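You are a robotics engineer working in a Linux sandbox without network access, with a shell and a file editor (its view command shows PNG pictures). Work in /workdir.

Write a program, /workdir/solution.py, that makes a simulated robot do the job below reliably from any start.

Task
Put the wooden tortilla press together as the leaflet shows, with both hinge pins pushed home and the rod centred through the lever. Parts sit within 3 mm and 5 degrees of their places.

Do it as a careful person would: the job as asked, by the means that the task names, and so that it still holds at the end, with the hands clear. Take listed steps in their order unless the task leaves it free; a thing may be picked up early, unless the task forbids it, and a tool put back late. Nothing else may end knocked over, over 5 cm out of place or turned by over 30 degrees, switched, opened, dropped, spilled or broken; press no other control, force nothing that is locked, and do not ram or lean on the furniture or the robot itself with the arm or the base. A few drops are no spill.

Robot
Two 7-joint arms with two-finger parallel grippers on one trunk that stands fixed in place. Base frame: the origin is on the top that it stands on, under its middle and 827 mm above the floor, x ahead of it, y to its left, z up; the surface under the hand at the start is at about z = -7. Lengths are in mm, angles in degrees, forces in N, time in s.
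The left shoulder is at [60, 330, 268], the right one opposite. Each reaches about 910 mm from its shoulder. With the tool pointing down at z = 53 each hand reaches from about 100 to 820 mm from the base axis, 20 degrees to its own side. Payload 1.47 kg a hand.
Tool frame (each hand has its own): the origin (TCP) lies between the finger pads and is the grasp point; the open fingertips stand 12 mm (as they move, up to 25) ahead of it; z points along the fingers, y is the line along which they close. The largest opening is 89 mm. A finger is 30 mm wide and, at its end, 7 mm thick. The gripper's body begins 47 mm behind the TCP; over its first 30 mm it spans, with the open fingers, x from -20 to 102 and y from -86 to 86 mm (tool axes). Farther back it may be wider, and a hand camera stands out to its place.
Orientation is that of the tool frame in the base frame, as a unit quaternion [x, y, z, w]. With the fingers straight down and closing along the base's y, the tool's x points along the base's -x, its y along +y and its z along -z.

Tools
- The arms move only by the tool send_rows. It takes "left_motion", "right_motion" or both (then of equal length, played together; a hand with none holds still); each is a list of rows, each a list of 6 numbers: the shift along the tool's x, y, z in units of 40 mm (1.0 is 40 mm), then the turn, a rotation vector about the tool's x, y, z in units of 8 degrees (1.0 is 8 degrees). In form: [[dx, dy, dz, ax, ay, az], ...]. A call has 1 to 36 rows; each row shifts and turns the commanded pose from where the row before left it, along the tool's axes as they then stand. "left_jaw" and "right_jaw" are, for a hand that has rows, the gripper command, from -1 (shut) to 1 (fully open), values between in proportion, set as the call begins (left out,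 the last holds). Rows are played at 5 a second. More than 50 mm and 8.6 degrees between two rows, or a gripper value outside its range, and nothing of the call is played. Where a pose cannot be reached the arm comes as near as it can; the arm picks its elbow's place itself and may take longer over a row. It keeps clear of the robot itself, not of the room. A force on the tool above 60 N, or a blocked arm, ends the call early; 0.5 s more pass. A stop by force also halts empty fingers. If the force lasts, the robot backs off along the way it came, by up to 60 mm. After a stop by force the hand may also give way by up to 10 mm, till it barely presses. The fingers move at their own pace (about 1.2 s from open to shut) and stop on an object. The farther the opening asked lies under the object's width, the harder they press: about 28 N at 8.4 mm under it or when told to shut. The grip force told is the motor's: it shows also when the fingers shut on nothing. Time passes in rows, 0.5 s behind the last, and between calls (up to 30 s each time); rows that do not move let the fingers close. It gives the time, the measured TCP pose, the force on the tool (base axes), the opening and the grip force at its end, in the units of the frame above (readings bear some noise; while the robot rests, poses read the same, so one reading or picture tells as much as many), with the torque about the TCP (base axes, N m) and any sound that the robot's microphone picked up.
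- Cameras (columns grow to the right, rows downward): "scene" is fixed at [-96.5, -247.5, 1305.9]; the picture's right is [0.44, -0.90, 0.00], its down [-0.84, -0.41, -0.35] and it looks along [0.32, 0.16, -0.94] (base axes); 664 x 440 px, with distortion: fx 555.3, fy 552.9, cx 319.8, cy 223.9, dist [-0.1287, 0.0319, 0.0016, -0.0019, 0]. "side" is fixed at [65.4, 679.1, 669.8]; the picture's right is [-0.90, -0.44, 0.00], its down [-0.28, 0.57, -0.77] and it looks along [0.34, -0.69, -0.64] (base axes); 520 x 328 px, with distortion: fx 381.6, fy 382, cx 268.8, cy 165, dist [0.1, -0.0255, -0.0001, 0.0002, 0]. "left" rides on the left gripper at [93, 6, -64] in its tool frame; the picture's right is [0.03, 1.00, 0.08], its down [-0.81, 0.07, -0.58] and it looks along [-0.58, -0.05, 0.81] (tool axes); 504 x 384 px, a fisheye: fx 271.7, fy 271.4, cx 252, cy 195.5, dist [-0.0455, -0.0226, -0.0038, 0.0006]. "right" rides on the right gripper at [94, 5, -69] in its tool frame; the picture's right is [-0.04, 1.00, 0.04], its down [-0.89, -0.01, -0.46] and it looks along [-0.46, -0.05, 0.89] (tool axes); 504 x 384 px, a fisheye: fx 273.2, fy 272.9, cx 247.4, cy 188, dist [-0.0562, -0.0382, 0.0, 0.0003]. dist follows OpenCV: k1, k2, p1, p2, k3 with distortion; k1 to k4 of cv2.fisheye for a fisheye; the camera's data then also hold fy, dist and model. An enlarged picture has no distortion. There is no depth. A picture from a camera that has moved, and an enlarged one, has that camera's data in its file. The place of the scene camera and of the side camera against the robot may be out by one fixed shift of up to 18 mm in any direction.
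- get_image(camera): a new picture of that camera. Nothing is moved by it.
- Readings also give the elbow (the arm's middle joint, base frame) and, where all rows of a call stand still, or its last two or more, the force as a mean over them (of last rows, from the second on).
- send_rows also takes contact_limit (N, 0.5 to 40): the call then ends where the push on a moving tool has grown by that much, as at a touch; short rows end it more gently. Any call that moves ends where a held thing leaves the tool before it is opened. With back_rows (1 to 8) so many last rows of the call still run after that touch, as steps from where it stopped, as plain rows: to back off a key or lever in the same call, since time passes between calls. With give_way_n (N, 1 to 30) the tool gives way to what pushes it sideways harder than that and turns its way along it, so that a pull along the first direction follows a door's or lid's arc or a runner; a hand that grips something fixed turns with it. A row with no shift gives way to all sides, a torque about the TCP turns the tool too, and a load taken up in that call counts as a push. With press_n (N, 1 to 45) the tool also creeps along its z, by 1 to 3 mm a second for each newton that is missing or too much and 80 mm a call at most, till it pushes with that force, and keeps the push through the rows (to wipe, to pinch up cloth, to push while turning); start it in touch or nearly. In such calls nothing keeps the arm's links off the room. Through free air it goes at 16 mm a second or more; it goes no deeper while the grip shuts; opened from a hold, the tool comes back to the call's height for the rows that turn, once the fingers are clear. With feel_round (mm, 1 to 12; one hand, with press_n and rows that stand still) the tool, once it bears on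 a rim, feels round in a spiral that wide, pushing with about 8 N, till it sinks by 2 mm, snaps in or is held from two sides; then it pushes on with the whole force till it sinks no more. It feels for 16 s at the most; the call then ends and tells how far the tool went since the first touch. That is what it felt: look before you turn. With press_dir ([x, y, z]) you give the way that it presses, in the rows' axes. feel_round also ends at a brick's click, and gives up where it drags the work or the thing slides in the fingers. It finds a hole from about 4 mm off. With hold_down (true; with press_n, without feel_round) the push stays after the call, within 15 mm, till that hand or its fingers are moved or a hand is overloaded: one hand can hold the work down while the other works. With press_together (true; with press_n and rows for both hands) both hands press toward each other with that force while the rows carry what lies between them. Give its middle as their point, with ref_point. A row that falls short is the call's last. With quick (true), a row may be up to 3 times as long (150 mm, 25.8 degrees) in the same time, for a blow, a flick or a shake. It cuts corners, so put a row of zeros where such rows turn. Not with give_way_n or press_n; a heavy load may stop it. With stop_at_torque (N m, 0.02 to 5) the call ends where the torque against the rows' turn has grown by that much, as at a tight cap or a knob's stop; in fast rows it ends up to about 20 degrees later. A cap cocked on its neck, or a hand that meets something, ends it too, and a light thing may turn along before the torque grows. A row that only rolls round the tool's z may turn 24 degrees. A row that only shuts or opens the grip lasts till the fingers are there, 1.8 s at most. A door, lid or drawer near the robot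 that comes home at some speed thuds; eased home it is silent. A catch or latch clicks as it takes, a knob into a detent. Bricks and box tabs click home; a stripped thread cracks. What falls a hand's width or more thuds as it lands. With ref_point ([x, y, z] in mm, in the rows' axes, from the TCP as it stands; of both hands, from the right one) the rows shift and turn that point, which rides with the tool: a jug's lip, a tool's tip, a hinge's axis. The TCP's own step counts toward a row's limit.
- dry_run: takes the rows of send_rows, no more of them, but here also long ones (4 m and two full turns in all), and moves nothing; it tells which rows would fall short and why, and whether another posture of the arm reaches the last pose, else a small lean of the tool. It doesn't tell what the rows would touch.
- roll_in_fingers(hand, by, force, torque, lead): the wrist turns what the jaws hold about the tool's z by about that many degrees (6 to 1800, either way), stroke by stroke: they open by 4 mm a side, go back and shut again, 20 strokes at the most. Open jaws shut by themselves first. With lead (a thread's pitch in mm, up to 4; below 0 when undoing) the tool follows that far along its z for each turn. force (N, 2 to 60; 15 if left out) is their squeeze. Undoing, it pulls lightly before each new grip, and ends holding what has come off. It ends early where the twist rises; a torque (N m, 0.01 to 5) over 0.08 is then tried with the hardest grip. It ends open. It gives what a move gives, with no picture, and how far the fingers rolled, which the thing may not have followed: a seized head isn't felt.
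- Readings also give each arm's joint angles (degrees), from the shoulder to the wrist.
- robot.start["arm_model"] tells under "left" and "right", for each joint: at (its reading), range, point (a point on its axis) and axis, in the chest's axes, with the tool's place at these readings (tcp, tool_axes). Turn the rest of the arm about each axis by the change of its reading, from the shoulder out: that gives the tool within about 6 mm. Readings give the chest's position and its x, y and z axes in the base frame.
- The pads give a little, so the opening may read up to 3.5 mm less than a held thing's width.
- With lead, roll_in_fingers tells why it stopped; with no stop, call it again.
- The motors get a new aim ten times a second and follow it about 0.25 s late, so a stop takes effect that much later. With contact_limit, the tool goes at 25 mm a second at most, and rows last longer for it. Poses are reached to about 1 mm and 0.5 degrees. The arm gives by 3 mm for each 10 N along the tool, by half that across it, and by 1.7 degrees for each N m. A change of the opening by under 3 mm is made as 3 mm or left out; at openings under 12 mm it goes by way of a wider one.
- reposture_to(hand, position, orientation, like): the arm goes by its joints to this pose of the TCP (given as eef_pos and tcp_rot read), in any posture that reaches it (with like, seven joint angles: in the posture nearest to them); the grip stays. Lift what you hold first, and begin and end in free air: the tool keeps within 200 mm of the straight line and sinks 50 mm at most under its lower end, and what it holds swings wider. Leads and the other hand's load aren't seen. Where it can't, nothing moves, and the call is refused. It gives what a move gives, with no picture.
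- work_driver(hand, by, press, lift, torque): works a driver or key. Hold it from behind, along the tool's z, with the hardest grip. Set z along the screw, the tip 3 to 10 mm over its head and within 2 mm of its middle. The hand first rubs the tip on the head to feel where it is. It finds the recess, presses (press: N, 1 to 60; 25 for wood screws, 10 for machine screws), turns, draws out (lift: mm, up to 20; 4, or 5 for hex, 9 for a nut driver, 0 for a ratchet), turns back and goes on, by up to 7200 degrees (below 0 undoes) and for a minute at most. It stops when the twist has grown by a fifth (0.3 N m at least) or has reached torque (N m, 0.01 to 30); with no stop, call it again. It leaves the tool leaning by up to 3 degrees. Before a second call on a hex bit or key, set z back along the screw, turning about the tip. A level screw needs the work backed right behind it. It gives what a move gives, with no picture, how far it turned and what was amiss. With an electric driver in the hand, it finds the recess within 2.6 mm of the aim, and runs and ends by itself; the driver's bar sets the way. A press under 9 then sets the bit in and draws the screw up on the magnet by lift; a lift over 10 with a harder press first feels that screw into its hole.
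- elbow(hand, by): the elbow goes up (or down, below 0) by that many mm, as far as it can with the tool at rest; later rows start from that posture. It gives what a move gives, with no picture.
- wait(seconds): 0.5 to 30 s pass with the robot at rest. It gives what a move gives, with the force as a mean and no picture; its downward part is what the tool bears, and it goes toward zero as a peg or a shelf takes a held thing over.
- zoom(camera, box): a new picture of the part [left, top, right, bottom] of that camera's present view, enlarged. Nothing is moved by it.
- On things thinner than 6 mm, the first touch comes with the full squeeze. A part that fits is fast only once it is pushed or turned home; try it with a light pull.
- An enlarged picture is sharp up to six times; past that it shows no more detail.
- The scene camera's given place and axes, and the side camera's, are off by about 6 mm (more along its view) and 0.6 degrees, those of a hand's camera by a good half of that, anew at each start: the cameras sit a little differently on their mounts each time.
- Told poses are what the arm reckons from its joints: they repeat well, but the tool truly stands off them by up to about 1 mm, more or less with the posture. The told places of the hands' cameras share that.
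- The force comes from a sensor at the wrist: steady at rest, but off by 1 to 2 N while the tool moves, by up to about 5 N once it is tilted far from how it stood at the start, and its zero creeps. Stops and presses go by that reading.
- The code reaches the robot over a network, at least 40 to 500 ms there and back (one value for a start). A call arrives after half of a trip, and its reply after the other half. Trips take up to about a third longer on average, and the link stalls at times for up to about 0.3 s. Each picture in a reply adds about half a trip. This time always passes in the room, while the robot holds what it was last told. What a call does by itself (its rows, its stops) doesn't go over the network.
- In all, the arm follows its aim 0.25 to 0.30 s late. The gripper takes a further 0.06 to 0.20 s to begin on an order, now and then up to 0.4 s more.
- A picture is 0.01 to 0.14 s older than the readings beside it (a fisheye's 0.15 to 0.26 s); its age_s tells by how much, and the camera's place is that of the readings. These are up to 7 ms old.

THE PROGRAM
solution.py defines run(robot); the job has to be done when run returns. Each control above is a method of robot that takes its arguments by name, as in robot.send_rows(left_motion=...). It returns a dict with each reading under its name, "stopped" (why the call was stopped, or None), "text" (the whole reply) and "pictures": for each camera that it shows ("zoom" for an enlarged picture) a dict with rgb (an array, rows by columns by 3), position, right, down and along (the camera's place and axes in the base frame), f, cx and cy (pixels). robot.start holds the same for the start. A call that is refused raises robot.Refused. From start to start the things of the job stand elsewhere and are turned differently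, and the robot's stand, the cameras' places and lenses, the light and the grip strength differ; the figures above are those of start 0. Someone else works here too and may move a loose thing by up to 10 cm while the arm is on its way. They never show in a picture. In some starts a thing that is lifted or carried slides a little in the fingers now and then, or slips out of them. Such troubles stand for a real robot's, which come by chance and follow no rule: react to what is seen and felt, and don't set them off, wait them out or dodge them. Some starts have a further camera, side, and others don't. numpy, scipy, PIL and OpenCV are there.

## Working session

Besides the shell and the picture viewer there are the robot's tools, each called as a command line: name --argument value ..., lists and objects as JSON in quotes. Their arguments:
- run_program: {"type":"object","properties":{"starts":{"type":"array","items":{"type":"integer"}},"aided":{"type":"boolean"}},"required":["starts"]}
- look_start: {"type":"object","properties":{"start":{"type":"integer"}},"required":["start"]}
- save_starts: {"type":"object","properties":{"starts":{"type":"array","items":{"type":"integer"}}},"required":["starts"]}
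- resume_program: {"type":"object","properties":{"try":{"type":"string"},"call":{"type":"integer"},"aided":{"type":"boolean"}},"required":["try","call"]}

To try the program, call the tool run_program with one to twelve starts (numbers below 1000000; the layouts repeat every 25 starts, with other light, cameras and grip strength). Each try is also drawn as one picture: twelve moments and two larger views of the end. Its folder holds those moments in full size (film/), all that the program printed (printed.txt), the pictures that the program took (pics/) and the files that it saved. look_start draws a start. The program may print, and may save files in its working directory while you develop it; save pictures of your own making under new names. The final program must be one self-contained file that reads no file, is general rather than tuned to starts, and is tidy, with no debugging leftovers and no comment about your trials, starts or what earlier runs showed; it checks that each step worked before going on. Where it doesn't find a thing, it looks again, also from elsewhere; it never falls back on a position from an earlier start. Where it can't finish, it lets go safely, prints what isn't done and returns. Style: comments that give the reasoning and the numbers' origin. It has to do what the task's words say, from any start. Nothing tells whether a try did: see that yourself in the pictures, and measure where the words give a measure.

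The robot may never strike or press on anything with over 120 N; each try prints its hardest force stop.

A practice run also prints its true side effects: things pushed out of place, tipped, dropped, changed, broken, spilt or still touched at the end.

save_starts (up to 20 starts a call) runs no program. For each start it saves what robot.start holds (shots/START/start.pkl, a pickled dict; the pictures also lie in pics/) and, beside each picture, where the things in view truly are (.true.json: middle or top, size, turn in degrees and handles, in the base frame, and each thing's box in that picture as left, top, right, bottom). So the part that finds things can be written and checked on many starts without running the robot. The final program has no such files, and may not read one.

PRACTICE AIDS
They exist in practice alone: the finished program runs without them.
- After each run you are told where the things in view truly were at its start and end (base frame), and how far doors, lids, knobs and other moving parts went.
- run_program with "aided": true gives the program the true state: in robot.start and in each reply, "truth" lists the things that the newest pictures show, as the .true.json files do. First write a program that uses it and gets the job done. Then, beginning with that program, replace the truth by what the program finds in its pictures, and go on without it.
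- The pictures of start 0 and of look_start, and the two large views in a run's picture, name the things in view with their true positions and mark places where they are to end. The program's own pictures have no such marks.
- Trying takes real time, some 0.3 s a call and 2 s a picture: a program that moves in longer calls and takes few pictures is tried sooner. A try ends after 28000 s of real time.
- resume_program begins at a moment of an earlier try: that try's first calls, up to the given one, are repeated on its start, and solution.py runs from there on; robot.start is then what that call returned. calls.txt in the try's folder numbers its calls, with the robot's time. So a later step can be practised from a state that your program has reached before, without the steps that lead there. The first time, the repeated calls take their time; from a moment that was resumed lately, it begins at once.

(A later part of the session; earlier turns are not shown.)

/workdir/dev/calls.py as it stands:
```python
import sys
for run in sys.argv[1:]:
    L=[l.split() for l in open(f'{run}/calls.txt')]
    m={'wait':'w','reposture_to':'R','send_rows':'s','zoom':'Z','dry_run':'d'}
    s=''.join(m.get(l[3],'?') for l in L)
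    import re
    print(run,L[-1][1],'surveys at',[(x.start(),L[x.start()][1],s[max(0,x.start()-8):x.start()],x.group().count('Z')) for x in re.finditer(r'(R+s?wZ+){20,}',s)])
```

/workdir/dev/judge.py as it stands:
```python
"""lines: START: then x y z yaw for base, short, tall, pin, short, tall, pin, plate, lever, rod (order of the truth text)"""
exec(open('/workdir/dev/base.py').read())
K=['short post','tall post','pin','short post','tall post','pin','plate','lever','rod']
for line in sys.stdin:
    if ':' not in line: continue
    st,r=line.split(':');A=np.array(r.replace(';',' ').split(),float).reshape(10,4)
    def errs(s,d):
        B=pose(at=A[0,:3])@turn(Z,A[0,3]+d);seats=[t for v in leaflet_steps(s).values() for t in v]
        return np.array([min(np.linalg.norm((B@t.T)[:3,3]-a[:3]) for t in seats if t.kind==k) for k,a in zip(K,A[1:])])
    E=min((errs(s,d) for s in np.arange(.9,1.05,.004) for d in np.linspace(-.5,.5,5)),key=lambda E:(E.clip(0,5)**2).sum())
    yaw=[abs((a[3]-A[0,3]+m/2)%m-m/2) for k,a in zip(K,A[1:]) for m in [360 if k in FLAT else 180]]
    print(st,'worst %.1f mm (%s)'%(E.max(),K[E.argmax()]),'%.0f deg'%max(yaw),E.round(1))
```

run_program --starts '[217,218,219,220,221]'

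```text
start 217: the program ran to its end; ended at 1224 s after 633 calls; force stops 0; side effects: none; picture: runs/054_start217/film.png
truly, at the start (base frame, mm): press base middle [316.0, -11.0, 23.0], turned -92.0 degrees; short hinge post middle [406.0, -280.0, 31.0], turned 72.0 degrees; tall lever post middle [425.0, -350.0, 52.0], turned 51.0 degrees; hinge pin middle [389.0, 127.0, 16.0], turned -155.0 degrees; short hinge post middle [322.0, -291.0, 31.0], turned -29.0 degrees; tall lever post middle [297.0, -361.0, 52.0], turned 176.0 degrees; hinge pin middle [269.0, -243.0, 16.0], turned 15.0 degrees; pressing plate middle [256.0, 311.0, 30.0], turned 98.0 degrees; press lever middle [366.0, -138.0, 19.0], turned -95.0 degrees; lever rod middle [205.0, -264.0, 22.0], turned -89.0 degrees; tortilla press board middle [321.0, -1.0, 11.0], turned -89.0 degrees; tortilla press leaflet middle [625.0, 59.0, 132.0], turned -89.0 degrees
truly, at the end (base frame, mm): press base middle [317.0, -10.0, 23.0], turned -92.0 degrees; short hinge post middle [422.0, 50.0, 42.0], turned 90.0 degrees; tall lever post middle [213.0, 15.0, 63.0], turned 88.0 degrees; hinge pin middle [418.0, -74.0, 49.0], turned -93.0 degrees; short hinge post middle [417.0, -77.0, 42.0], turned -93.0 degrees; tall lever post middle [212.0, -27.0, 63.0], turned 88.0 degrees; hinge pin middle [422.0, 48.0, 49.0], turned 92.0 degrees; pressing plate middle [336.0, -10.0, 58.0], turned -92.0 degrees; press lever middle [316.0, -9.0, 90.0], turned -92.0 degrees; lever rod middle [212.0, -6.0, 89.0], turned -92.0 degrees

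start 218: the program ran to its end; ended at 947 s after 636 calls; force stops 0; side effects: none; picture: runs/054_start218/film.png
truly, at the start (base frame, mm): press base middle [316.0, 40.0, 24.0], turned -83.0 degrees; short hinge post middle [427.0, -144.0, 33.0], turned 75.0 degrees; tall lever post middle [521.0, -68.0, 54.0], turned -159.0 degrees; hinge pin middle [324.0, 161.0, 16.0], turned 16.0 degrees; short hinge post middle [461.0, -64.0, 33.0], turned 146.0 degrees; tall lever post middle [327.0, -235.0, 54.0], turned 61.0 degrees; hinge pin middle [321.0, -150.0, 16.0], turned 13.0 degrees; pressing plate middle [353.0, 301.0, 32.0], turned -172.0 degrees; press lever middle [309.0, -103.0, 20.0], turned 108.0 degrees; lever rod middle [273.0, -237.0, 23.0], turned 97.0 degrees; tortilla press board middle [367.0, 50.0, 12.0], turned -83.0 degrees; tortilla press leaflet middle [708.0, 5.0, 132.0], turned -94.0 degrees
truly, at the end (base frame, mm): press base middle [317.0, 41.0, 24.0], turned -83.0 degrees; short hinge post middle [432.0, -12.0, 45.0], turned 96.0 degrees; tall lever post middle [205.0, 48.0, 66.0], turned -83.0 degrees; hinge pin middle [432.0, -9.0, 51.0], turned -84.0 degrees; short hinge post middle [415.0, 120.0, 45.0], turned 97.0 degrees; tall lever post middle [211.0, 4.0, 66.0], turned 97.0 degrees; hinge pin middle [415.0, 118.0, 51.0], turned 97.0 degrees; pressing plate middle [336.0, 43.0, 61.0], turned -83.0 degrees; press lever middle [315.0, 41.0, 94.0], turned -82.0 degrees; lever rod middle [208.0, 27.0, 94.0], turned 98.0 degrees

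start 219: the program ran to its end; ended at 1206 s after 709 calls; force stops 0; side effects: none; picture: runs/054_start219/film.png
truly, at the start (base frame, mm): press base middle [340.0, 62.0, 20.0], turned -102.0 degrees; short hinge post middle [268.0, -168.0, 28.0], turned -161.0 degrees; tall lever post middle [195.0, -150.0, 50.0], turned 92.0 degrees; hinge pin middle [454.0, 304.0, 12.0], turned 136.0 degrees; short hinge post middle [571.0, -172.0, 7.0], turned 44.0 degrees; tall lever post middle [530.0, -273.0, 40.0], turned -113.0 degrees; hinge pin middle [322.0, -72.0, 12.0], turned -5.0 degrees; pressing plate middle [301.0, 280.0, 27.0], turned -90.0 degrees; press lever middle [350.0, -117.0, 16.0], turned 91.0 degrees; lever rod middle [229.0, -251.0, 18.0], turned -87.0 degrees; tortilla press leaflet middle [652.0, 103.0, 128.0], turned -80.0 degrees; tortilla press board middle [337.0, 27.0, 8.0], turned -87.0 degrees
truly, at the end (base frame, mm): press base middle [341.0, 62.0, 20.0], turned -102.0 degrees; short hinge post middle [431.0, -24.0, 40.0], turned -103.0 degrees; tall lever post middle [231.0, 64.0, 61.0], turned 78.0 degrees; hinge pin middle [458.0, 102.0, 47.0], turned 78.0 degrees; short hinge post middle [458.0, 104.0, 40.0], turned -102.0 degrees; tall lever post middle [240.0, 107.0, 61.0], turned -102.0 degrees; hinge pin middle [432.0, -21.0, 47.0], turned -103.0 degrees; pressing plate middle [359.0, 59.0, 56.0], turned -102.0 degrees; press lever middle [340.0, 62.0, 89.0], turned -103.0 degrees; lever rod middle [235.0, 84.0, 89.0], turned 78.0 degrees

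start 220: the program ran to its end; ended at 1157 s after 688 calls; force stops 0; side effects: none; picture: runs/054_start220/film.png
truly, at the start (base frame, mm): press base middle [318.0, 37.0, 23.0], turned 104.0 degrees; short hinge post middle [514.0, 12.0, 22.0], turned -148.0 degrees; tall lever post middle [528.0, -215.0, 44.0], turned -142.0 degrees; hinge pin middle [480.0, 398.0, 11.0], turned -127.0 degrees; short hinge post middle [289.0, -295.0, 32.0], turned -105.0 degrees; tall lever post middle [198.0, -269.0, 53.0], turned 122.0 degrees; hinge pin middle [419.0, -244.0, 15.0], turned -86.0 degrees; pressing plate middle [285.0, 268.0, 31.0], turned 41.0 degrees; press lever middle [348.0, -143.0, 19.0], turned 93.0 degrees; lever rod middle [229.0, -250.0, 22.0], turned -86.0 degrees; tortilla press leaflet middle [654.0, 88.0, 131.0], turned -86.0 degrees; tortilla press board middle [338.0, 33.0, 11.0], turned -86.0 degrees
truly, at the end (base frame, mm): press base middle [318.0, 35.0, 23.0], turned 104.0 degrees; short hinge post middle [196.0, 73.0, 44.0], turned -75.0 degrees; tall lever post middle [419.0, 85.0, 65.0], turned -76.0 degrees; hinge pin middle [197.0, 71.0, 50.0], turned 104.0 degrees; short hinge post middle [230.0, -56.0, 44.0], turned 104.0 degrees; tall lever post middle [430.0, 41.0, 65.0], turned 104.0 degrees; hinge pin middle [229.0, -54.0, 50.0], turned -76.0 degrees; pressing plate middle [299.0, 30.0, 60.0], turned 104.0 degrees; press lever middle [319.0, 36.0, 94.0], turned 103.0 degrees; lever rod middle [425.0, 62.0, 93.0], turned -76.0 degrees

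start 221: the program ran to its end; ended at 1693 s after 1054 calls; force stops 0; side effects: none; picture: runs/054_start221/film.png
truly, at the start (base frame, mm): press base middle [337.0, 2.0, 14.0], turned -89.0 degrees; short hinge post middle [303.0, -196.0, 23.0], turned 34.0 degrees; tall lever post middle [512.0, -317.0, 35.0], turned -108.0 degrees; hinge pin middle [590.0, -39.0, -3.0], turned -57.0 degrees; short hinge post middle [225.0, -371.0, 23.0], turned 104.0 degrees; tall lever post middle [480.0, -198.0, 45.0], turned -38.0 degrees; hinge pin middle [416.0, -286.0, 7.0], turned 22.0 degrees; pressing plate middle [343.0, 220.0, 22.0], turned -88.0 degrees; press lever middle [331.0, -148.0, 10.0], turned 97.0 degrees; lever rod middle [208.0, -277.0, 13.0], turned -91.0 degrees; tortilla press board middle [337.0, -6.0, 2.0], turned -91.0 degrees; tortilla press leaflet middle [715.0, -15.0, 123.0], turned -96.0 degrees
truly, at the end (base frame, mm): press base middle [338.0, 1.0, 14.0], turned -89.0 degrees; short hinge post middle [446.0, -64.0, 35.0], turned 90.0 degrees; tall lever post middle [229.0, -23.0, 56.0], turned 91.0 degrees; hinge pin middle [443.0, 66.0, 42.0], turned 91.0 degrees; short hinge post middle [444.0, 69.0, 35.0], turned 91.0 degrees; tall lever post middle [229.0, 22.0, 56.0], turned 91.0 degrees; hinge pin middle [445.0, -61.0, 42.0], turned -90.0 degrees; pressing plate middle [356.0, 2.0, 51.0], turned -89.0 degrees; press lever middle [338.0, 1.0, 84.0], turned -89.0 degrees; lever rod middle [230.0, -1.0, 84.0], turned -89.0 degrees
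```

```bash
cd /workdir && python dev/judge.py <<'E'
217: 317 -10 23 -92; 422 50 42 90; 213 15 63 88; 418 -74 49 -93; 417 -77 42 -93; 212 -27 63 88; 422 48 49 92; 336 -10 58 -92; 316 -9 90 -92; 212 -6 89 -92
218: 317 41 24 -83; 432 -12 45 96; 205 48 66 -83; 432 -9 51 -84; 415 120 45 97; 211 4 66 97; 415 118 51 97; 336 43 61 -83; 315 41 94 -82; 208 27 94 98
219: 341 62 20 -102; 431 -24 40 -103; 231 64 61 78; 458 102 47 78; 458 104 40 -102; 240 107 61 -102; 432 -21 47 -103; 359 59 56 -102; 340 62 89 -103; 235 84 89 78
220: 318 35 23 104; 196 73 44 -75; 419 85 65 -76; 197 71 50 104; 230 -56 44 104; 430 41 65 104; 229 -54 50 -76; 299 30 60 104; 319 36 94 103; 425 62 93 -76
221: 338 1 14 -89; 446 -64 35 90; 229 -23 56 91; 443 66 42 91; 444 69 35 91; 229 22 56 91; 445 -61 42 -90; 356 2 51 -89; 338 1 84 -89; 230 -1 84 -89
E
cat runs/054_*/printed.txt; python dev/calls.py runs/054_*
```

```text
217 worst 1.6 mm (pin) 4 deg [0.6 0.5 0.5 0.9 0.6 1.6 0.8 1.2 1.5]
218 worst 1.5 mm (pin) 1 deg [1.  1.4 1.3 0.9 1.2 1.5 0.7 0.4 0.8]
219 worst 1.5 mm (pin) 1 deg [0.3 1.1 1.5 0.4 1.4 0.4 1.4 0.8 1. ]
220 worst 1.5 mm (pin) 1 deg [0.4 1.3 1.5 1.2 0.7 1.3 0.4 0.9 1.1]
221 worst 1.8 mm (lever) 1 deg [0.9 1.1 1.7 1.  0.6 1.4 1.6 1.8 0.7]
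runs/054_start217 1223.9 surveys at [(2, '6.0', 'ww', 32)]
runs/054_start218 947.1 surveys at [(2, '5.4', 'ww', 32)]
runs/054_start219 1206.3 surveys at [(2, '6.0', 'ww', 32)]
runs/054_start220 1156.7 surveys at [(2, '5.3', 'ww', 32)]
runs/054_start221 1693.0 surveys at [(2, '4.6', 'ww', 32), (379, '625.4', 'ssssswsw', 26), (477, '771.1', 'ssssRsww', 26), (572, '911.4', 'Zsssssww', 32)]
```

run_program --starts '[223,224,225,226,227,286]'

```text
start 223: the program ran to its end; ended at 1301 s after 875 calls; force stops 0; side effects: none; picture: runs/055_start223/film.png
truly, at the start (base frame, mm): press base middle [348.0, 22.0, 22.0], turned -89.0 degrees; short hinge post middle [302.0, -351.0, 31.0], turned -52.0 degrees; tall lever post middle [422.0, -329.0, 53.0], turned -176.0 degrees; hinge pin middle [423.0, 153.0, 14.0], turned 34.0 degrees; short hinge post middle [584.0, -220.0, 9.0], turned -174.0 degrees; tall lever post middle [234.0, -197.0, 53.0], turned 109.0 degrees; hinge pin middle [319.0, -197.0, 14.0], turned 171.0 degrees; pressing plate middle [248.0, 315.0, 30.0], turned 101.0 degrees; press lever middle [374.0, -105.0, 18.0], turned 91.0 degrees; lever rod middle [240.0, -268.0, 21.0], turned -85.0 degrees; tortilla press board middle [344.0, 21.0, 10.0], turned -85.0 degrees; tortilla press leaflet middle [729.0, -22.0, 130.0], turned -69.0 degrees
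truly, at the end (base frame, mm): press base middle [348.0, 23.0, 22.0], turned -88.0 degrees; short hinge post middle [456.0, 94.0, 43.0], turned 92.0 degrees; tall lever post middle [237.0, 43.0, 65.0], turned -88.0 degrees; hinge pin middle [459.0, -39.0, 50.0], turned -89.0 degrees; short hinge post middle [459.0, -42.0, 43.0], turned 92.0 degrees; tall lever post middle [237.0, -2.0, 65.0], turned 91.0 degrees; hinge pin middle [456.0, 91.0, 50.0], turned 92.0 degrees; pressing plate middle [368.0, 24.0, 60.0], turned -89.0 degrees; press lever middle [348.0, 24.0, 94.0], turned -89.0 degrees; lever rod middle [237.0, 20.0, 93.0], turned -89.0 degrees

start 224: the program ran to its end; ended at 1125 s after 665 calls; force stops 0; side effects: none; picture: runs/055_start224/film.png
truly, at the start (base frame, mm): press base middle [345.0, -3.0, 17.0], turned -91.0 degrees; short hinge post middle [461.0, -257.0, 25.0], turned 4.0 degrees; tall lever post middle [322.0, -236.0, 47.0], turned 118.0 degrees; hinge pin middle [460.0, 186.0, 9.0], turned 71.0 degrees; short hinge post middle [375.0, -268.0, 25.0], turned 115.0 degrees; tall lever post middle [165.0, -207.0, 37.0], turned 20.0 degrees; hinge pin middle [201.0, -360.0, 9.0], turned -3.0 degrees; pressing plate middle [284.0, 277.0, 24.0], turned 3.0 degrees; press lever middle [349.0, -125.0, 13.0], turned 92.0 degrees; lever rod middle [213.0, -255.0, 15.0], turned -90.0 degrees; tortilla press board middle [341.0, 18.0, 4.0], turned -90.0 degrees; tortilla press leaflet middle [676.0, 110.0, 125.0], turned -82.0 degrees
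truly, at the end (base frame, mm): press base middle [346.0, -2.0, 17.0], turned -91.0 degrees; short hinge post middle [454.0, 63.0, 37.0], turned 89.0 degrees; tall lever post middle [236.0, 23.0, 59.0], turned 89.0 degrees; hinge pin middle [454.0, 61.0, 44.0], turned 89.0 degrees; short hinge post middle [452.0, -70.0, 37.0], turned -91.0 degrees; tall lever post middle [235.0, -21.0, 59.0], turned -91.0 degrees; hinge pin middle [452.0, -67.0, 44.0], turned -92.0 degrees; pressing plate middle [364.0, -2.0, 54.0], turned -91.0 degrees; press lever middle [343.0, -2.0, 87.0], turned -92.0 degrees; lever rod middle [235.0, 0.0, 86.0], turned -91.0 degrees

start 225: the program ran to its end; ended at 1119 s after 717 calls; force stops 0; side effects: none; picture: runs/055_start225/film.png
truly, at the start (base frame, mm): press base middle [342.0, 4.0, 18.0], turned -93.0 degrees; short hinge post middle [293.0, -333.0, 27.0], turned -133.0 degrees; tall lever post middle [190.0, -150.0, 49.0], turned -149.0 degrees; hinge pin middle [373.0, 351.0, 10.0], turned -23.0 degrees; short hinge post middle [511.0, -56.0, 27.0], turned 40.0 degrees; tall lever post middle [433.0, -362.0, 49.0], turned 95.0 degrees; hinge pin middle [425.0, -227.0, 10.0], turned -131.0 degrees; pressing plate middle [290.0, 215.0, 26.0], turned 83.0 degrees; press lever middle [340.0, -137.0, 14.0], turned 88.0 degrees; lever rod middle [211.0, -267.0, 17.0], turned 87.0 degrees; tortilla press board middle [352.0, 3.0, 6.0], turned -93.0 degrees; tortilla press leaflet middle [689.0, -62.0, 126.0], turned -98.0 degrees
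truly, at the end (base frame, mm): press base middle [344.0, 4.0, 18.0], turned -93.0 degrees; short hinge post middle [449.0, -69.0, 39.0], turned 87.0 degrees; tall lever post middle [232.0, -13.0, 61.0], turned -93.0 degrees; hinge pin middle [456.0, 63.0, 46.0], turned 87.0 degrees; short hinge post middle [455.0, 66.0, 39.0], turned 87.0 degrees; tall lever post middle [234.0, 32.0, 61.0], turned 87.0 degrees; hinge pin middle [450.0, -66.0, 46.0], turned -94.0 degrees; pressing plate middle [364.0, 3.0, 56.0], turned -93.0 degrees; press lever middle [343.0, 4.0, 89.0], turned -94.0 degrees; lever rod middle [233.0, 9.0, 89.0], turned -93.0 degrees
truly, parts that move: mill setting screw turns from 0 (shut) to 180 (open) degrees: 40.7 at the start, 40.7 to 40.7 on the way, 40.7 at the end

start 226: the program ran to its end; ended at 1037 s after 641 calls; force stops 0; side effects: none; picture: runs/055_start226/film.png
truly, at the start (base frame, mm): press base middle [293.0, 37.0, 19.0], turned -175.0 degrees; short hinge post middle [207.0, -147.0, 28.0], turned 9.0 degrees; tall lever post middle [351.0, -326.0, 49.0], turned 87.0 degrees; hinge pin middle [484.0, 278.0, 11.0], turned -29.0 degrees; short hinge post middle [505.0, -247.0, 28.0], turned -179.0 degrees; tall lever post middle [488.0, -338.0, 49.0], turned -70.0 degrees; hinge pin middle [290.0, -186.0, 11.0], turned -120.0 degrees; pressing plate middle [279.0, 311.0, 27.0], turned 73.0 degrees; press lever middle [352.0, -123.0, 15.0], turned 94.0 degrees; lever rod middle [232.0, -250.0, 18.0], turned -88.0 degrees; tortilla press leaflet middle [673.0, 122.0, 127.0], turned -91.0 degrees; tortilla press board middle [347.0, 29.0, 6.0], turned -88.0 degrees
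truly, at the end (base frame, mm): press base middle [293.0, 38.0, 19.0], turned -175.0 degrees; short hinge post middle [235.0, -75.0, 39.0], turned 5.0 degrees; tall lever post middle [262.0, 145.0, 61.0], turned -175.0 degrees; hinge pin middle [238.0, -74.0, 46.0], turned -175.0 degrees; short hinge post middle [368.0, -64.0, 39.0], turned -175.0 degrees; tall lever post middle [305.0, 149.0, 61.0], turned 5.0 degrees; hinge pin middle [365.0, -64.0, 46.0], turned 5.0 degrees; pressing plate middle [294.0, 20.0, 56.0], turned -175.0 degrees; press lever middle [292.0, 39.0, 89.0], turned -176.0 degrees; lever rod middle [285.0, 147.0, 89.0], turned 4.0 degrees

start 227: the program ran to its end; ended at 1399 s after 812 calls; force stops 0; side effects: none; picture: runs/055_start227/film.png
truly, at the start (base frame, mm): press base middle [353.0, 132.0, 19.0], turned 99.0 degrees; short hinge post middle [426.0, -49.0, 27.0], turned -31.0 degrees; tall lever post middle [358.0, -342.0, 48.0], turned -56.0 degrees; hinge pin middle [469.0, 345.0, 8.0], turned -173.0 degrees; short hinge post middle [370.0, -224.0, 27.0], turned 92.0 degrees; tall lever post middle [444.0, -249.0, 48.0], turned -39.0 degrees; hinge pin middle [287.0, -334.0, 11.0], turned -129.0 degrees; pressing plate middle [302.0, 346.0, 26.0], turned -179.0 degrees; press lever middle [298.0, -88.0, 15.0], turned -39.0 degrees; lever rod middle [236.0, -250.0, 18.0], turned -84.0 degrees; tortilla press leaflet middle [649.0, 68.0, 128.0], turned -87.0 degrees; tortilla press board middle [332.0, 26.0, 7.0], turned -84.0 degrees
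truly, at the end (base frame, mm): press base middle [352.0, 130.0, 19.0], turned 99.0 degrees; short hinge post middle [260.0, 50.0, 39.0], turned 100.0 degrees; tall lever post middle [453.0, 169.0, 60.0], turned -81.0 degrees; hinge pin middle [259.0, 53.0, 46.0], turned -79.0 degrees; short hinge post middle [239.0, 177.0, 39.0], turned -82.0 degrees; tall lever post middle [460.0, 126.0, 60.0], turned -80.0 degrees; hinge pin middle [240.0, 175.0, 45.0], turned 98.0 degrees; pressing plate middle [333.0, 127.0, 55.0], turned 99.0 degrees; press lever middle [352.0, 131.0, 87.0], turned 99.0 degrees; lever rod middle [456.0, 148.0, 86.0], turned -80.0 degrees

start 286: the program ran to its end; ended at 1377 s after 715 calls; force stops 0; side effects: none; picture: runs/055_start286/film.png
truly, at the start (base frame, mm): press base middle [331.0, 29.0, 13.0], turned -88.0 degrees; short hinge post middle [265.0, -251.0, 22.0], turned 47.0 degrees; tall lever post middle [416.0, -315.0, 42.0], turned -117.0 degrees; hinge pin middle [468.0, 175.0, 4.0], turned -136.0 degrees; short hinge post middle [505.0, -28.0, 12.0], turned 114.0 degrees; tall lever post middle [326.0, -262.0, 42.0], turned -127.0 degrees; hinge pin middle [176.0, -332.0, -3.0], turned 62.0 degrees; pressing plate middle [230.0, 263.0, 21.0], turned 11.0 degrees; press lever middle [355.0, -101.0, 10.0], turned 99.0 degrees; lever rod middle [230.0, -245.0, 12.0], turned -86.0 degrees; tortilla press leaflet middle [688.0, -17.0, 123.0], turned -74.0 degrees; tortilla press board middle [329.0, 23.0, 2.0], turned -86.0 degrees
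truly, at the end (base frame, mm): press base middle [332.0, 29.0, 13.0], turned -88.0 degrees; short hinge post middle [437.0, -29.0, 33.0], turned 92.0 degrees; tall lever post middle [228.0, 46.0, 53.0], turned -88.0 degrees; hinge pin middle [431.0, 94.0, 39.0], turned 92.0 degrees; short hinge post middle [431.0, 97.0, 33.0], turned -88.0 degrees; tall lever post middle [229.0, 3.0, 53.0], turned -88.0 degrees; hinge pin middle [437.0, -26.0, 39.0], turned -87.0 degrees; pressing plate middle [350.0, 30.0, 49.0], turned -87.0 degrees; press lever middle [332.0, 29.0, 80.0], turned -87.0 degrees; lever rod middle [229.0, 26.0, 80.0], turned -88.0 degrees
```

```bash
cd /workdir && md5sum solution.py keep/final_054.py && python dev/judge.py <<'EOF'
223: 348 23 22 -88; 456 94 43 92; 237 43 65 -88; 459 -39 50 -89; 459 -42 43 92; 237 -2 65 91; 456 91 50 92; 368 24 60 -89; 348 24 94 -89; 237 20 93 -89
224: 346 -2 17 -91; 454 63 37 89; 236 23 59 89; 454 61 44 89; 452 -70 37 -91; 235 -21 59 -91; 452 -67 44 -92; 364 -2 54 -91; 343 -2 87 -92; 235 0 86 -91
225: 344 4 18 -93; 449 -69 39 87; 232 -13 61 -93; 456 63 46 87; 455 66 39 87; 234 32 61 87; 450 -66 46 -94; 364 3 56 -93; 343 4 89 -94; 233 9 89 -93
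226: 293 38 19 -175; 235 -75 39 5; 262 145 61 -175; 238 -74 46 -175; 368 -64 39 -175; 305 149 61 5; 365 -64 46 5; 294 20 56 -175; 292 39 89 -176; 285 147 89 4
227: 352 130 19 99; 260 50 39 100; 453 169 60 -81; 259 53 46 -79; 239 177 39 -82; 460 126 60 -80; 240 175 45 98; 333 127 55 99; 352 131 87 99; 456 148 86 -80
286: 332 29 13 -88; 437 -29 33 92; 228 46 53 -88; 431 94 39 92; 431 97 33 -88; 229 3 53 -88; 437 -26 39 -87; 350 30 49 -87; 332 29 80 -87; 229 26 80 -88
EOF
```

```text
fc3a01dc6df9cb302eb5f9e5a8383f4e  solution.py
fc3a01dc6df9cb302eb5f9e5a8383f4e  keep/final_054.py
223 worst 2.1 mm (lever) 1 deg [0.7 0.8 0.9 0.6 0.8 1.2 0.6 2.1 0.6]
224 worst 2.3 mm (rod) 1 deg [1.2 1.4 2.2 0.9 1.8 1.  1.7 1.3 2.3]
225 worst 1.3 mm (short post) 1 deg [1.1 0.7 0.6 1.3 0.8 1.1 0.5 0.8 0.7]
226 worst 1.7 mm (plate) 1 deg [0.6 0.4 1.  0.7 1.6 1.2 1.7 1.2 0.7]
227 worst 2.0 mm (pin) 2 deg [0.7 0.9 0.4 0.5 0.5 2.  0.3 1.8 1.6]
286 worst 1.7 mm (lever) 1 deg [0.7 0.7 1.1 1.  0.8 0.4 1.1 1.7 1.6]
```

```bash
cd /workdir && python dev/calls.py runs/054_* runs/055_* 2>&1 | tail -40; ls runs | tail -15; ls runs/055_start223
```

```text
runs/054_start217 1223.9 surveys at [(2, '6.0', 'ww', 32)]
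runs/054_start218 947.1 surveys at [(2, '5.4', 'ww', 32)]
runs/054_start219 1206.3 surveys at [(2, '6.0', 'ww', 32)]
runs/054_start220 1156.7 surveys at [(2, '5.3', 'ww', 32)]
runs/054_start221 1693.0 surveys at [(2, '4.6', 'ww', 32), (379, '625.4', 'ssssswsw', 26), (477, '771.1', 'ssssRsww', 26), (572, '911.4', 'Zsssssww', 32)]
runs/055_start223 1301.0 surveys at [(2, '4.7', 'ww', 32), (147, '207.7', 'RdswZwws', 26), (458, '680.8', 'ssssswsw', 28)]
runs/055_start224 1125.0 surveys at [(2, '5.5', 'ww', 32)]
runs/055_start225 1118.8 surveys at [(2, '5.4', 'ww', 32)]
runs/055_start226 1036.8 surveys at [(2, '4.6', 'ww', 32)]
runs/055_start227 1399.2 surveys at [(2, '5.5', 'ww', 32)]
runs/055_start286 1376.7 surveys at [(2, '6.2', 'ww', 32)]
052_start211
053_start211
053_start236
053_start261
054_start217
054_start218
054_start219
054_start220
054_start221
055_start223
055_start224
055_start225
055_start226
055_start227
055_start286
calls.txt
film
film.png
pics
printed.txt
solution.py
```

```bash
cd /workdir && cat dev/v_calls.py; N=2 python dev/v_calls.py runs/054_start221 v/x221.png 379 477 572; N=2 python dev/v_calls.py runs/055_start223 v/x223.png 147 458; for r in "054_start221 368 380" "054_start221 464 478" "054_start221 560 573" "055_start223 136 148" "055_start223 447 459"; do set -- $r; echo "== $1"; awk -v a=$2 -v b=$3 '$1+0>=a && $1+0<=b' runs/$1/calls.txt | cut -c1-220; done
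```

```text
"""RUN OUT call... : montage of the last zooms up to those calls"""
import glob,os,sys,cv2,numpy as np
run,out=sys.argv[1:3];N=int(os.environ.get('N',2))
L=[l.split() for l in open(f'{run}/calls.txt')]
Z=[int(l[0]) for l in L if l[3]=='zoom']
fs=sorted(glob.glob(f'{run}/pics/*_zoom.png'),key=lambda f:int(os.path.basename(f).split('_')[0]))
tiles=[]
for c in map(int,sys.argv[3:]):
    k=max(i for i,z in enumerate(Z) if z<=c)
    for i in range(k-N+1,k+1):
        im=cv2.imread(fs[i]);s=min(400/im.shape[1],330/im.shape[0]);im=cv2.resize(im,None,fx=s,fy=s,interpolation=cv2.INTER_AREA)
        t=np.zeros((330,400,3),np.uint8);t[:im.shape[0],:im.shape[1]]=im;cv2.putText(t,f'{Z[i]} {os.path.basename(fs[i])[:-9]}',(4,16),0,.55,(0,255,255),2);tiles.append(t)
while len(tiles)%4: tiles.append(0*tiles[0])
cv2.imwrite(out,np.vstack([np.hstack(tiles[i:i+4]) for i in range(0,len(tiles),4)]))
== 054_start221
368 605.7 s dry_run
369 610.4 s send_rows
370 611.5 s wait
371 611.6 s zoom
372 613.2 s send_rows
373 614.9 s send_rows
374 616.4 s send_rows
375 617.4 s send_rows
376 618.9 s send_rows
377 620.1 s wait
378 621.6 s send_rows
379 622.7 s wait
380 625.4 s reposture_to
== 054_start221
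464 749.2 s send_rows
465 750.9 s reposture_to
466 751.0 s dry_run
467 755.8 s send_rows
468 756.9 s wait
469 757.0 s zoom
470 758.6 s send_rows
471 760.3 s send_rows
472 761.8 s send_rows
473 763.7 s send_rows
474 765.4 s reposture_to
475 766.9 s send_rows
476 768.0 s wait
477 769.2 s wait
478 771.1 s reposture_to
== 054_start221
560 890.7 s send_rows
561 892.5 s reposture_to
562 892.6 s dry_run
563 897.3 s send_rows
564 898.5 s wait
565 898.6 s zoom
566 900.1 s send_rows
567 901.8 s send_rows
568 903.3 s send_rows
569 905.2 s send_rows
570 906.7 s send_rows
571 907.8 s wait
572 909.0 s wait
573 911.4 s reposture_to
== 055_start223
136 190.2 s reposture_to
137 191.2 s wait
138 191.3 s zoom
139 193.3 s send_rows
140 195.1 s reposture_to
141 195.2 s dry_run
142 200.1 s send_rows
143 201.2 s wait
144 201.2 s zoom
145 202.6 s wait
146 203.7 s wait
147 205.4 s send_rows
148 207.7 s reposture_to
== 055_start223
447 662.3 s dry_run
448 667.0 s send_rows
449 668.0 s wait
450 668.1 s zoom
451 669.6 s send_rows
452 671.2 s send_rows
453 672.7 s send_rows
454 674.3 s send_rows
455 676.0 s send_rows
456 677.1 s wait
457 677.9 s send_rows
458 679.0 s wait
459 680.8 s reposture_to
```

View /workdir/v/x221.png

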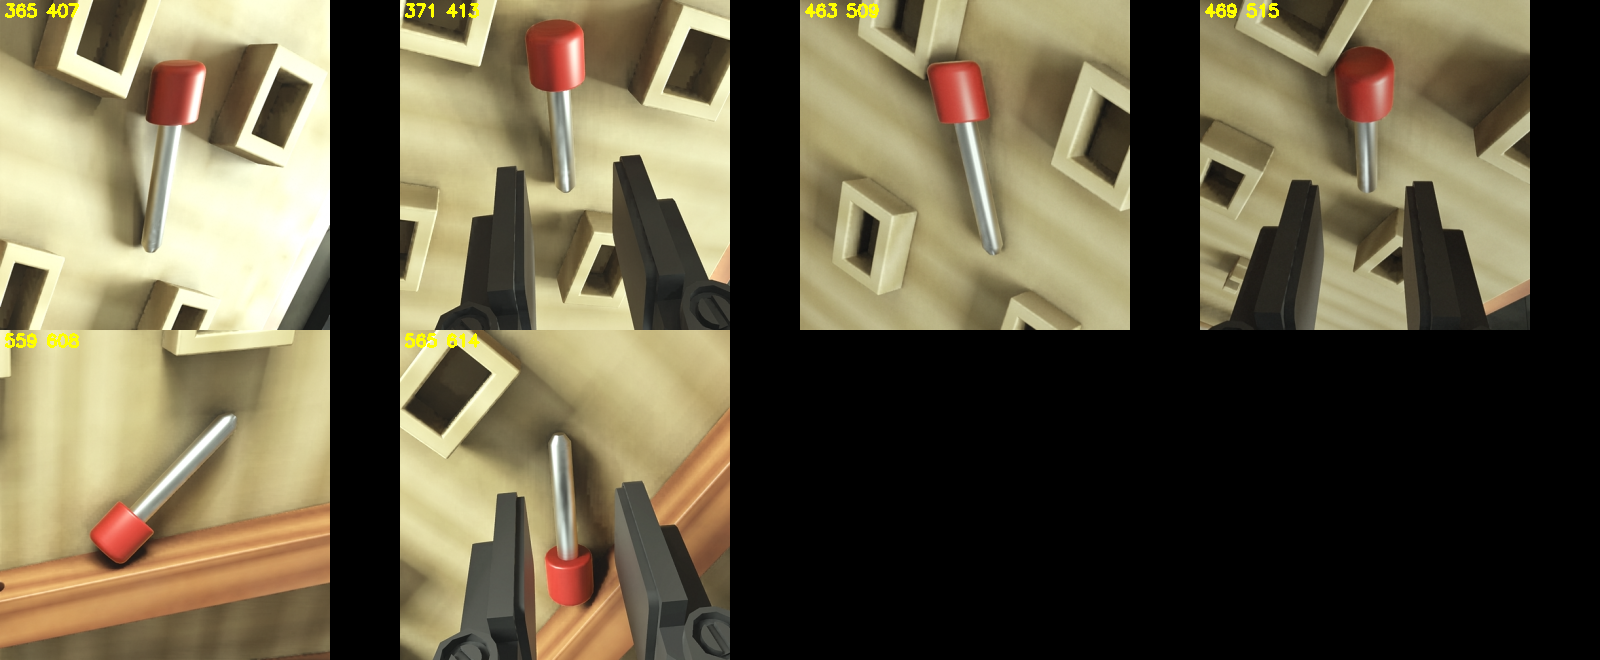

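View /workdir/v/x223.png

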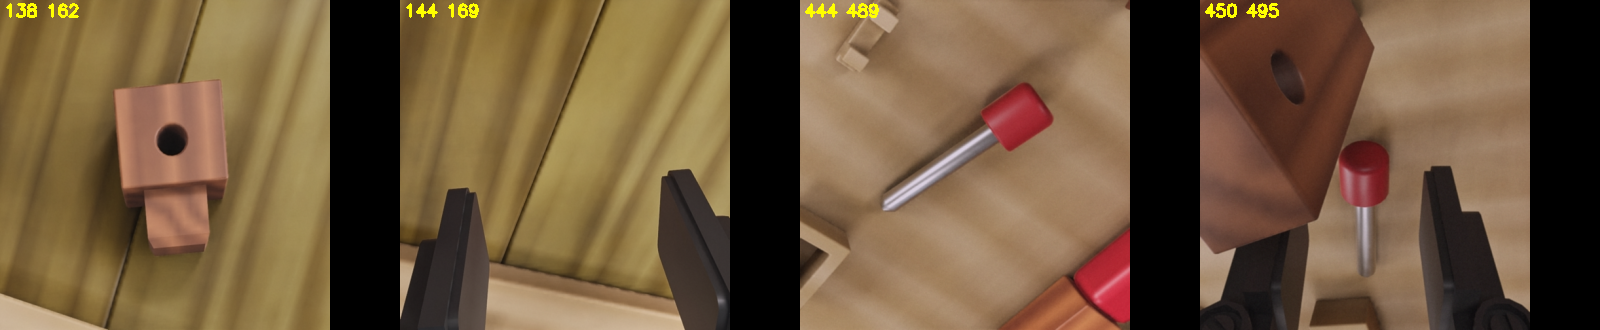

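```bash
cd /workdir && grep -n "^def \|^class \|    def " solution.py | sed -n 1,200p
```

```text
21:def pose(axes=None, at=(0, 0, 0)):
29:def shift(x=0.0, y=0.0, z=0.0):
33:def turn(axis, degrees):
37:def nudge(step):
42:def carry(T, points):
46:def unit(v):
50:def offset(A, B):
56:def gap(A, B):
62:def raised(T, by):
66:def backed(T, by):
72:def angle(a, b):
76:def ball(points, margin=0.0):
82:def lean(T):
94:def box(x, y, z):
99:def dots(start, end, spacing=1.2):
107:def dabs(scale, stripes):
112:def box_distance(points, boxes):
118:def behind(points, eye, boxes):
127:def placed(T, boxes):
133:def extent(solids, way=Z):
140:def clearance(A, B, enough=30.0):
153:def from_balls(solids, balls):
160:class Joinery:
166:    def __init__(self, scale, boxes, bores=(), mortises=(), stripes=()):
182:    def _creases(self, corners):
199:    def outline(self, eye):
210:class Turned:
213:    def __init__(self, scale, profile, boxes, stripes):
217:    def outline(self, eye):
242:class ByItsEnds:
246:    def __init__(self, shape):
249:    def outline(self, eye):
254:class Blocks:
257:    def __init__(self, boxes):
261:class Lines:
266:    def __init__(self, segments):
269:    def outline(self, eye):
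273:class Thing:
276:    def __init__(self, kind, shape, T):
279:    def at(self, T):
282:    def solids(self):
285:    def hides(self, points, eye):
290:class Group:
295:    def __init__(self, things):
298:    def outline(self, eye):
307:def hidden(points, eye, things):
323:def make_shapes(s):
360:def upright(kind, T):
367:def resting_poses(kind, shape, every=False):
378:def leaning_poses(kind, shape):
391:def fingertip(width):
397:def finger_boxes(width):
408:def gripper_in_sight(T, width):
413:def open_finger_outline(width):
416:    def at(x, y, z, side):
428:class Arm:
434:    def __init__(self, model, chest):
442:    def forward(self, q):
457:    def tool_at(self, q):
460:    def toward(self, q, goal, rounds):
475:    def allows(self, q):
480:    def solve(self, path, near=None):
515:def camera_pose(picture):
520:class View:
528:    def __init__(self, picture, T, near=(), cast=0.0):
533:    def pixels(self, points):
537:    def shows(self, points, others=()):
544:    def sample(self, uv):
550:def paints(colours):
558:class Evidence:
562:    def __init__(self, shape, T, views, reach, others=(), most=260):
569:    def _look(self, shape, T, view, reach, others, most):
602:    def slopes(self, about):
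607:    def near(self, tolerance):
610:    def score(self, tolerance):
622:    def search(self, slopes, random):
642:    def settle(self, slopes, step, home, window):
658:def freedom(T, frame, shifts, turns, size=0.0):
672:def painted(shape, T):
678:def paint_votes(points, paint, views, others):
693:def fit(shape, T, views, spread, others=(), about=(0, 0, 0), tolerance=0.6, search=True, most=260):
718:def borne_out(found, least):
723:def fit_firmly(shape, T, views, tight, loose, *args, clearly=0.07, **options):
731:def lengthwise(shape, T, views, others):
747:def crosswise(shape, found, views, others, **options):
756:def end_for_end(shape, T, views, others):
768:class Chart:
775:    def __init__(self, views):
779:    def _sheet(self, view):
798:    def map(self, z):
813:    def places(self, shape, rest, count):
844:class Stocktaking:
850:    def __init__(self, bench, overviews):
854:    def reconcile(self, shape, T, size=0.0):
870:    def fitted(self, shape, T, kind, size=0.0, leaning=False):
892:    def likeliest(self, shape, rests, count):
896:    def sized(self, kind, guesses, doubt):
902:    def size_up(self):
922:    def find_press(self):
930:    def can_lie(self, thing):
933:        def gap_to(own, kinds, boxes=None):
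946:    def guesses(self, kind, leaning):
967:    def background(self, thing):
977:    def candidates(self, kind, leaning=False):
995:    def lacking(self, kind):
998:    def accept(self, candidates, least):
1010:    def find(self, kind, thoroughly):
1019:    def run(self):
1040:class Trouble(Exception):
1044:class Lost(Trouble):
1048:class NoWay(Trouble):
1052:def rows_between(start, end, count):
1064:class Hand:
1067:    def __init__(self, robot, name):
1090:    def read(self, reply):
1097:    def solids(self, T, width, load=None):
1101:    def forearm(self, q):
1107:    def bulk(self, postures, width=30):
1121:    def obey(self, reply, may_stop=False):
1135:    def swing(self, q):
1146:    def reaches(self, path):
1152:    def send(self, rows, width=None, **options):
1157:    def glide(self, goal, speed=120.0, **options):
1171:    def lower(self, goal):
1177:    def drive(self, goal, most):
1195:    def coax(self, goal, spread):
1210:    def press(self, way, force, rows, **options):
1215:    def jaws(self, width):
1219:    def rest(self):
1222:    def window(self, T, point, radius):
1237:    def zoom(self, point, radius):
1245:    def in_sight(self, T):
1249:    def views(self, point, radius):
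1259:    def calibrate(self):
1267:        def attempt(guess):
1283:class Seat:
1286:    def __init__(self, kind, T, way, depth):
1298:def leaflet_steps(s):
1300:    def pair(kind, x, y, z, way, depth):
1304:    def single(kind, y, z, way, depth):
1315:def symmetries(kind):
1322:def nearest_form(kind, wanted, T):
1328:def droop(kind, out):
1334:def reach(shape, way):
1339:def corners(shape, margin):
1344:def nearest_rest(part):
1349:def holds(part):
1356:    def line(cylinder):
1382:def grasps(part, step):
1416:def pushes(part, way):
1424:def tips_on(T):
1430:def slides(part):
1444:def way_in(goal):
1453:def between_arms(first, second):
1461:class Bench:
1464:    def __init__(self, hands):
1478:    def base(self):
1481:    def other(self, hand):
1484:    def things(self, without=()):
1487:    def solids(self, without=()):
1491:    def put_press(self, T):
1496:    def seats(self):
1499:    def from_seat(self, part, seat):
1502:    def misfit(self, part, seat):
1507:    def engaged(self, part, seat):
1518:    def seat_of(self, part):
1521:    def locked(self, part):
1526:    def lodged(self, kind, T, seat):
1533:    def ground(self, points, without):
1544:    def laid_flat(self, part, T):
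1554:    def aloft(self, hand, T, load=None):
1558:    def inward(self, point):
1564:    def postures(self, hand, path, obstacles):
1574:    def posture(self, hand, path, obstacles):
1577:    def viewpoints(self, hand, points, radius, liked, eyes, others):
1597:        def merit(T):
1613:class Route:
1619:    def __init__(self, bench, hand, end):
1626:    def margins(self, q):
1634:    def advance(self, first, last):
1645:    def somewhere(self, first, last, spread):
1657:    def grown(self):
1674:    def postures(self):
1689:def walls(obstacles, height):
1694:def crowds(thing, points):
1699:class Planner:
1704:    def __init__(self, bench, seats, whim=0.0):
1710:    def room(self, hand, path, grasp, obstacles):
1720:    def visit(self, hand, part, grasp, goal, without):
1735:    def picking(self, hand, part, grasp, without):
1742:    def stances(self, hand, side):
1758:    def brace(self, hand, goal, postures):
1768:    def bracing(self, hand, goal, postures):
1773:    def seat_options(self, part, grasp):
1788:    def cheapest(self, part, options, without, bound, holder=None):
1812:    def direct(self, part, without, bound):
1824:    def spots(self, part, supports, avoid=(), tipped=pose()):
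1849:    def set_down(self, part, T, without, bound):
1853:    def stages(self, part):
1866:    def lifting(self, part, without):
```

```bash
cd /workdir && sed -n 1118,1135p solution.py; grep -n "def pick\b\|def pick(\|def take(\|def grip(\|def lift(" solution.py; ls runs/054_start221/pics | grep -v json | awk -F_ '($1>=411&&$1<=426)||($1>=514&&$1<=528)||($1>=613&&$1<=626)' | tr '\n' ' '; echo; ls runs/055_start223/pics | grep -v json | awk -F_ '($1>=494&&$1<=508)' | tr '\n' ' '; grep -n "Lost(" solution.py
```

```text
        balls = np.c_[np.linspace(starts, ends, 5, axis=2).reshape(-1, 3), np.repeat(radii, 5 * len(tools))]
        return balls, np.concatenate([self.solids(T, width)[:-1] for T in tools])

    def obey(self, reply, may_stop=False):
        """Take in a call's reply, and raise what was not meant to happen."""
        self.read(reply)
        if self.stopped:
            self.aim = self.T
        if self.load and self.width < self.load_width - 4:
            self.load = None
            # Take any push off, and open: a pin may be caught by its shaft, and would lift its post.
            slacken, self.aim = rows_between(self.aim, self.T, 2), self.T
            self.send(slacken, self.load_width + 8)
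            raise Lost("a part slipped out of the fingers")
        if self.stopped and not may_stop:
            raise Lost(self.stopped)

    def swing(self, q):
2028:    def lift(self):
2233:    def take(self, move):
413_zoom.png 515_zoom.png 527_zoom.png 614_zoom.png 626_zoom.png 
495_zoom.png 1044:class Lost(Trouble):
1131:            raise Lost("a part slipped out of the fingers")
1133:            raise Lost(self.stopped)
1175:            raise Lost("the hand met something")
1926:            raise Lost(f"a {self.seats[0].kind} is nowhere to be seen")
1943:        raise Lost(f"no hand can bring a {parts[0].kind} to its place")
2087:            raise Lost(f"the {missing[0]} is nowhere to be seen")
2097:                raise Lost("no place to look from")
2132:            raise Lost(f"the {part.kind} is not where it was")
2151:            raise Lost("the base is not where it was")
2246:            raise Lost(f"the {part.kind} has been moved")
2254:            raise Lost(f"the fingers missed the {part.kind}")
2289:                raise Lost("the other hand missed the press")
2379:            raise Lost(f"something is in the {self.held.kind}'s way")
```

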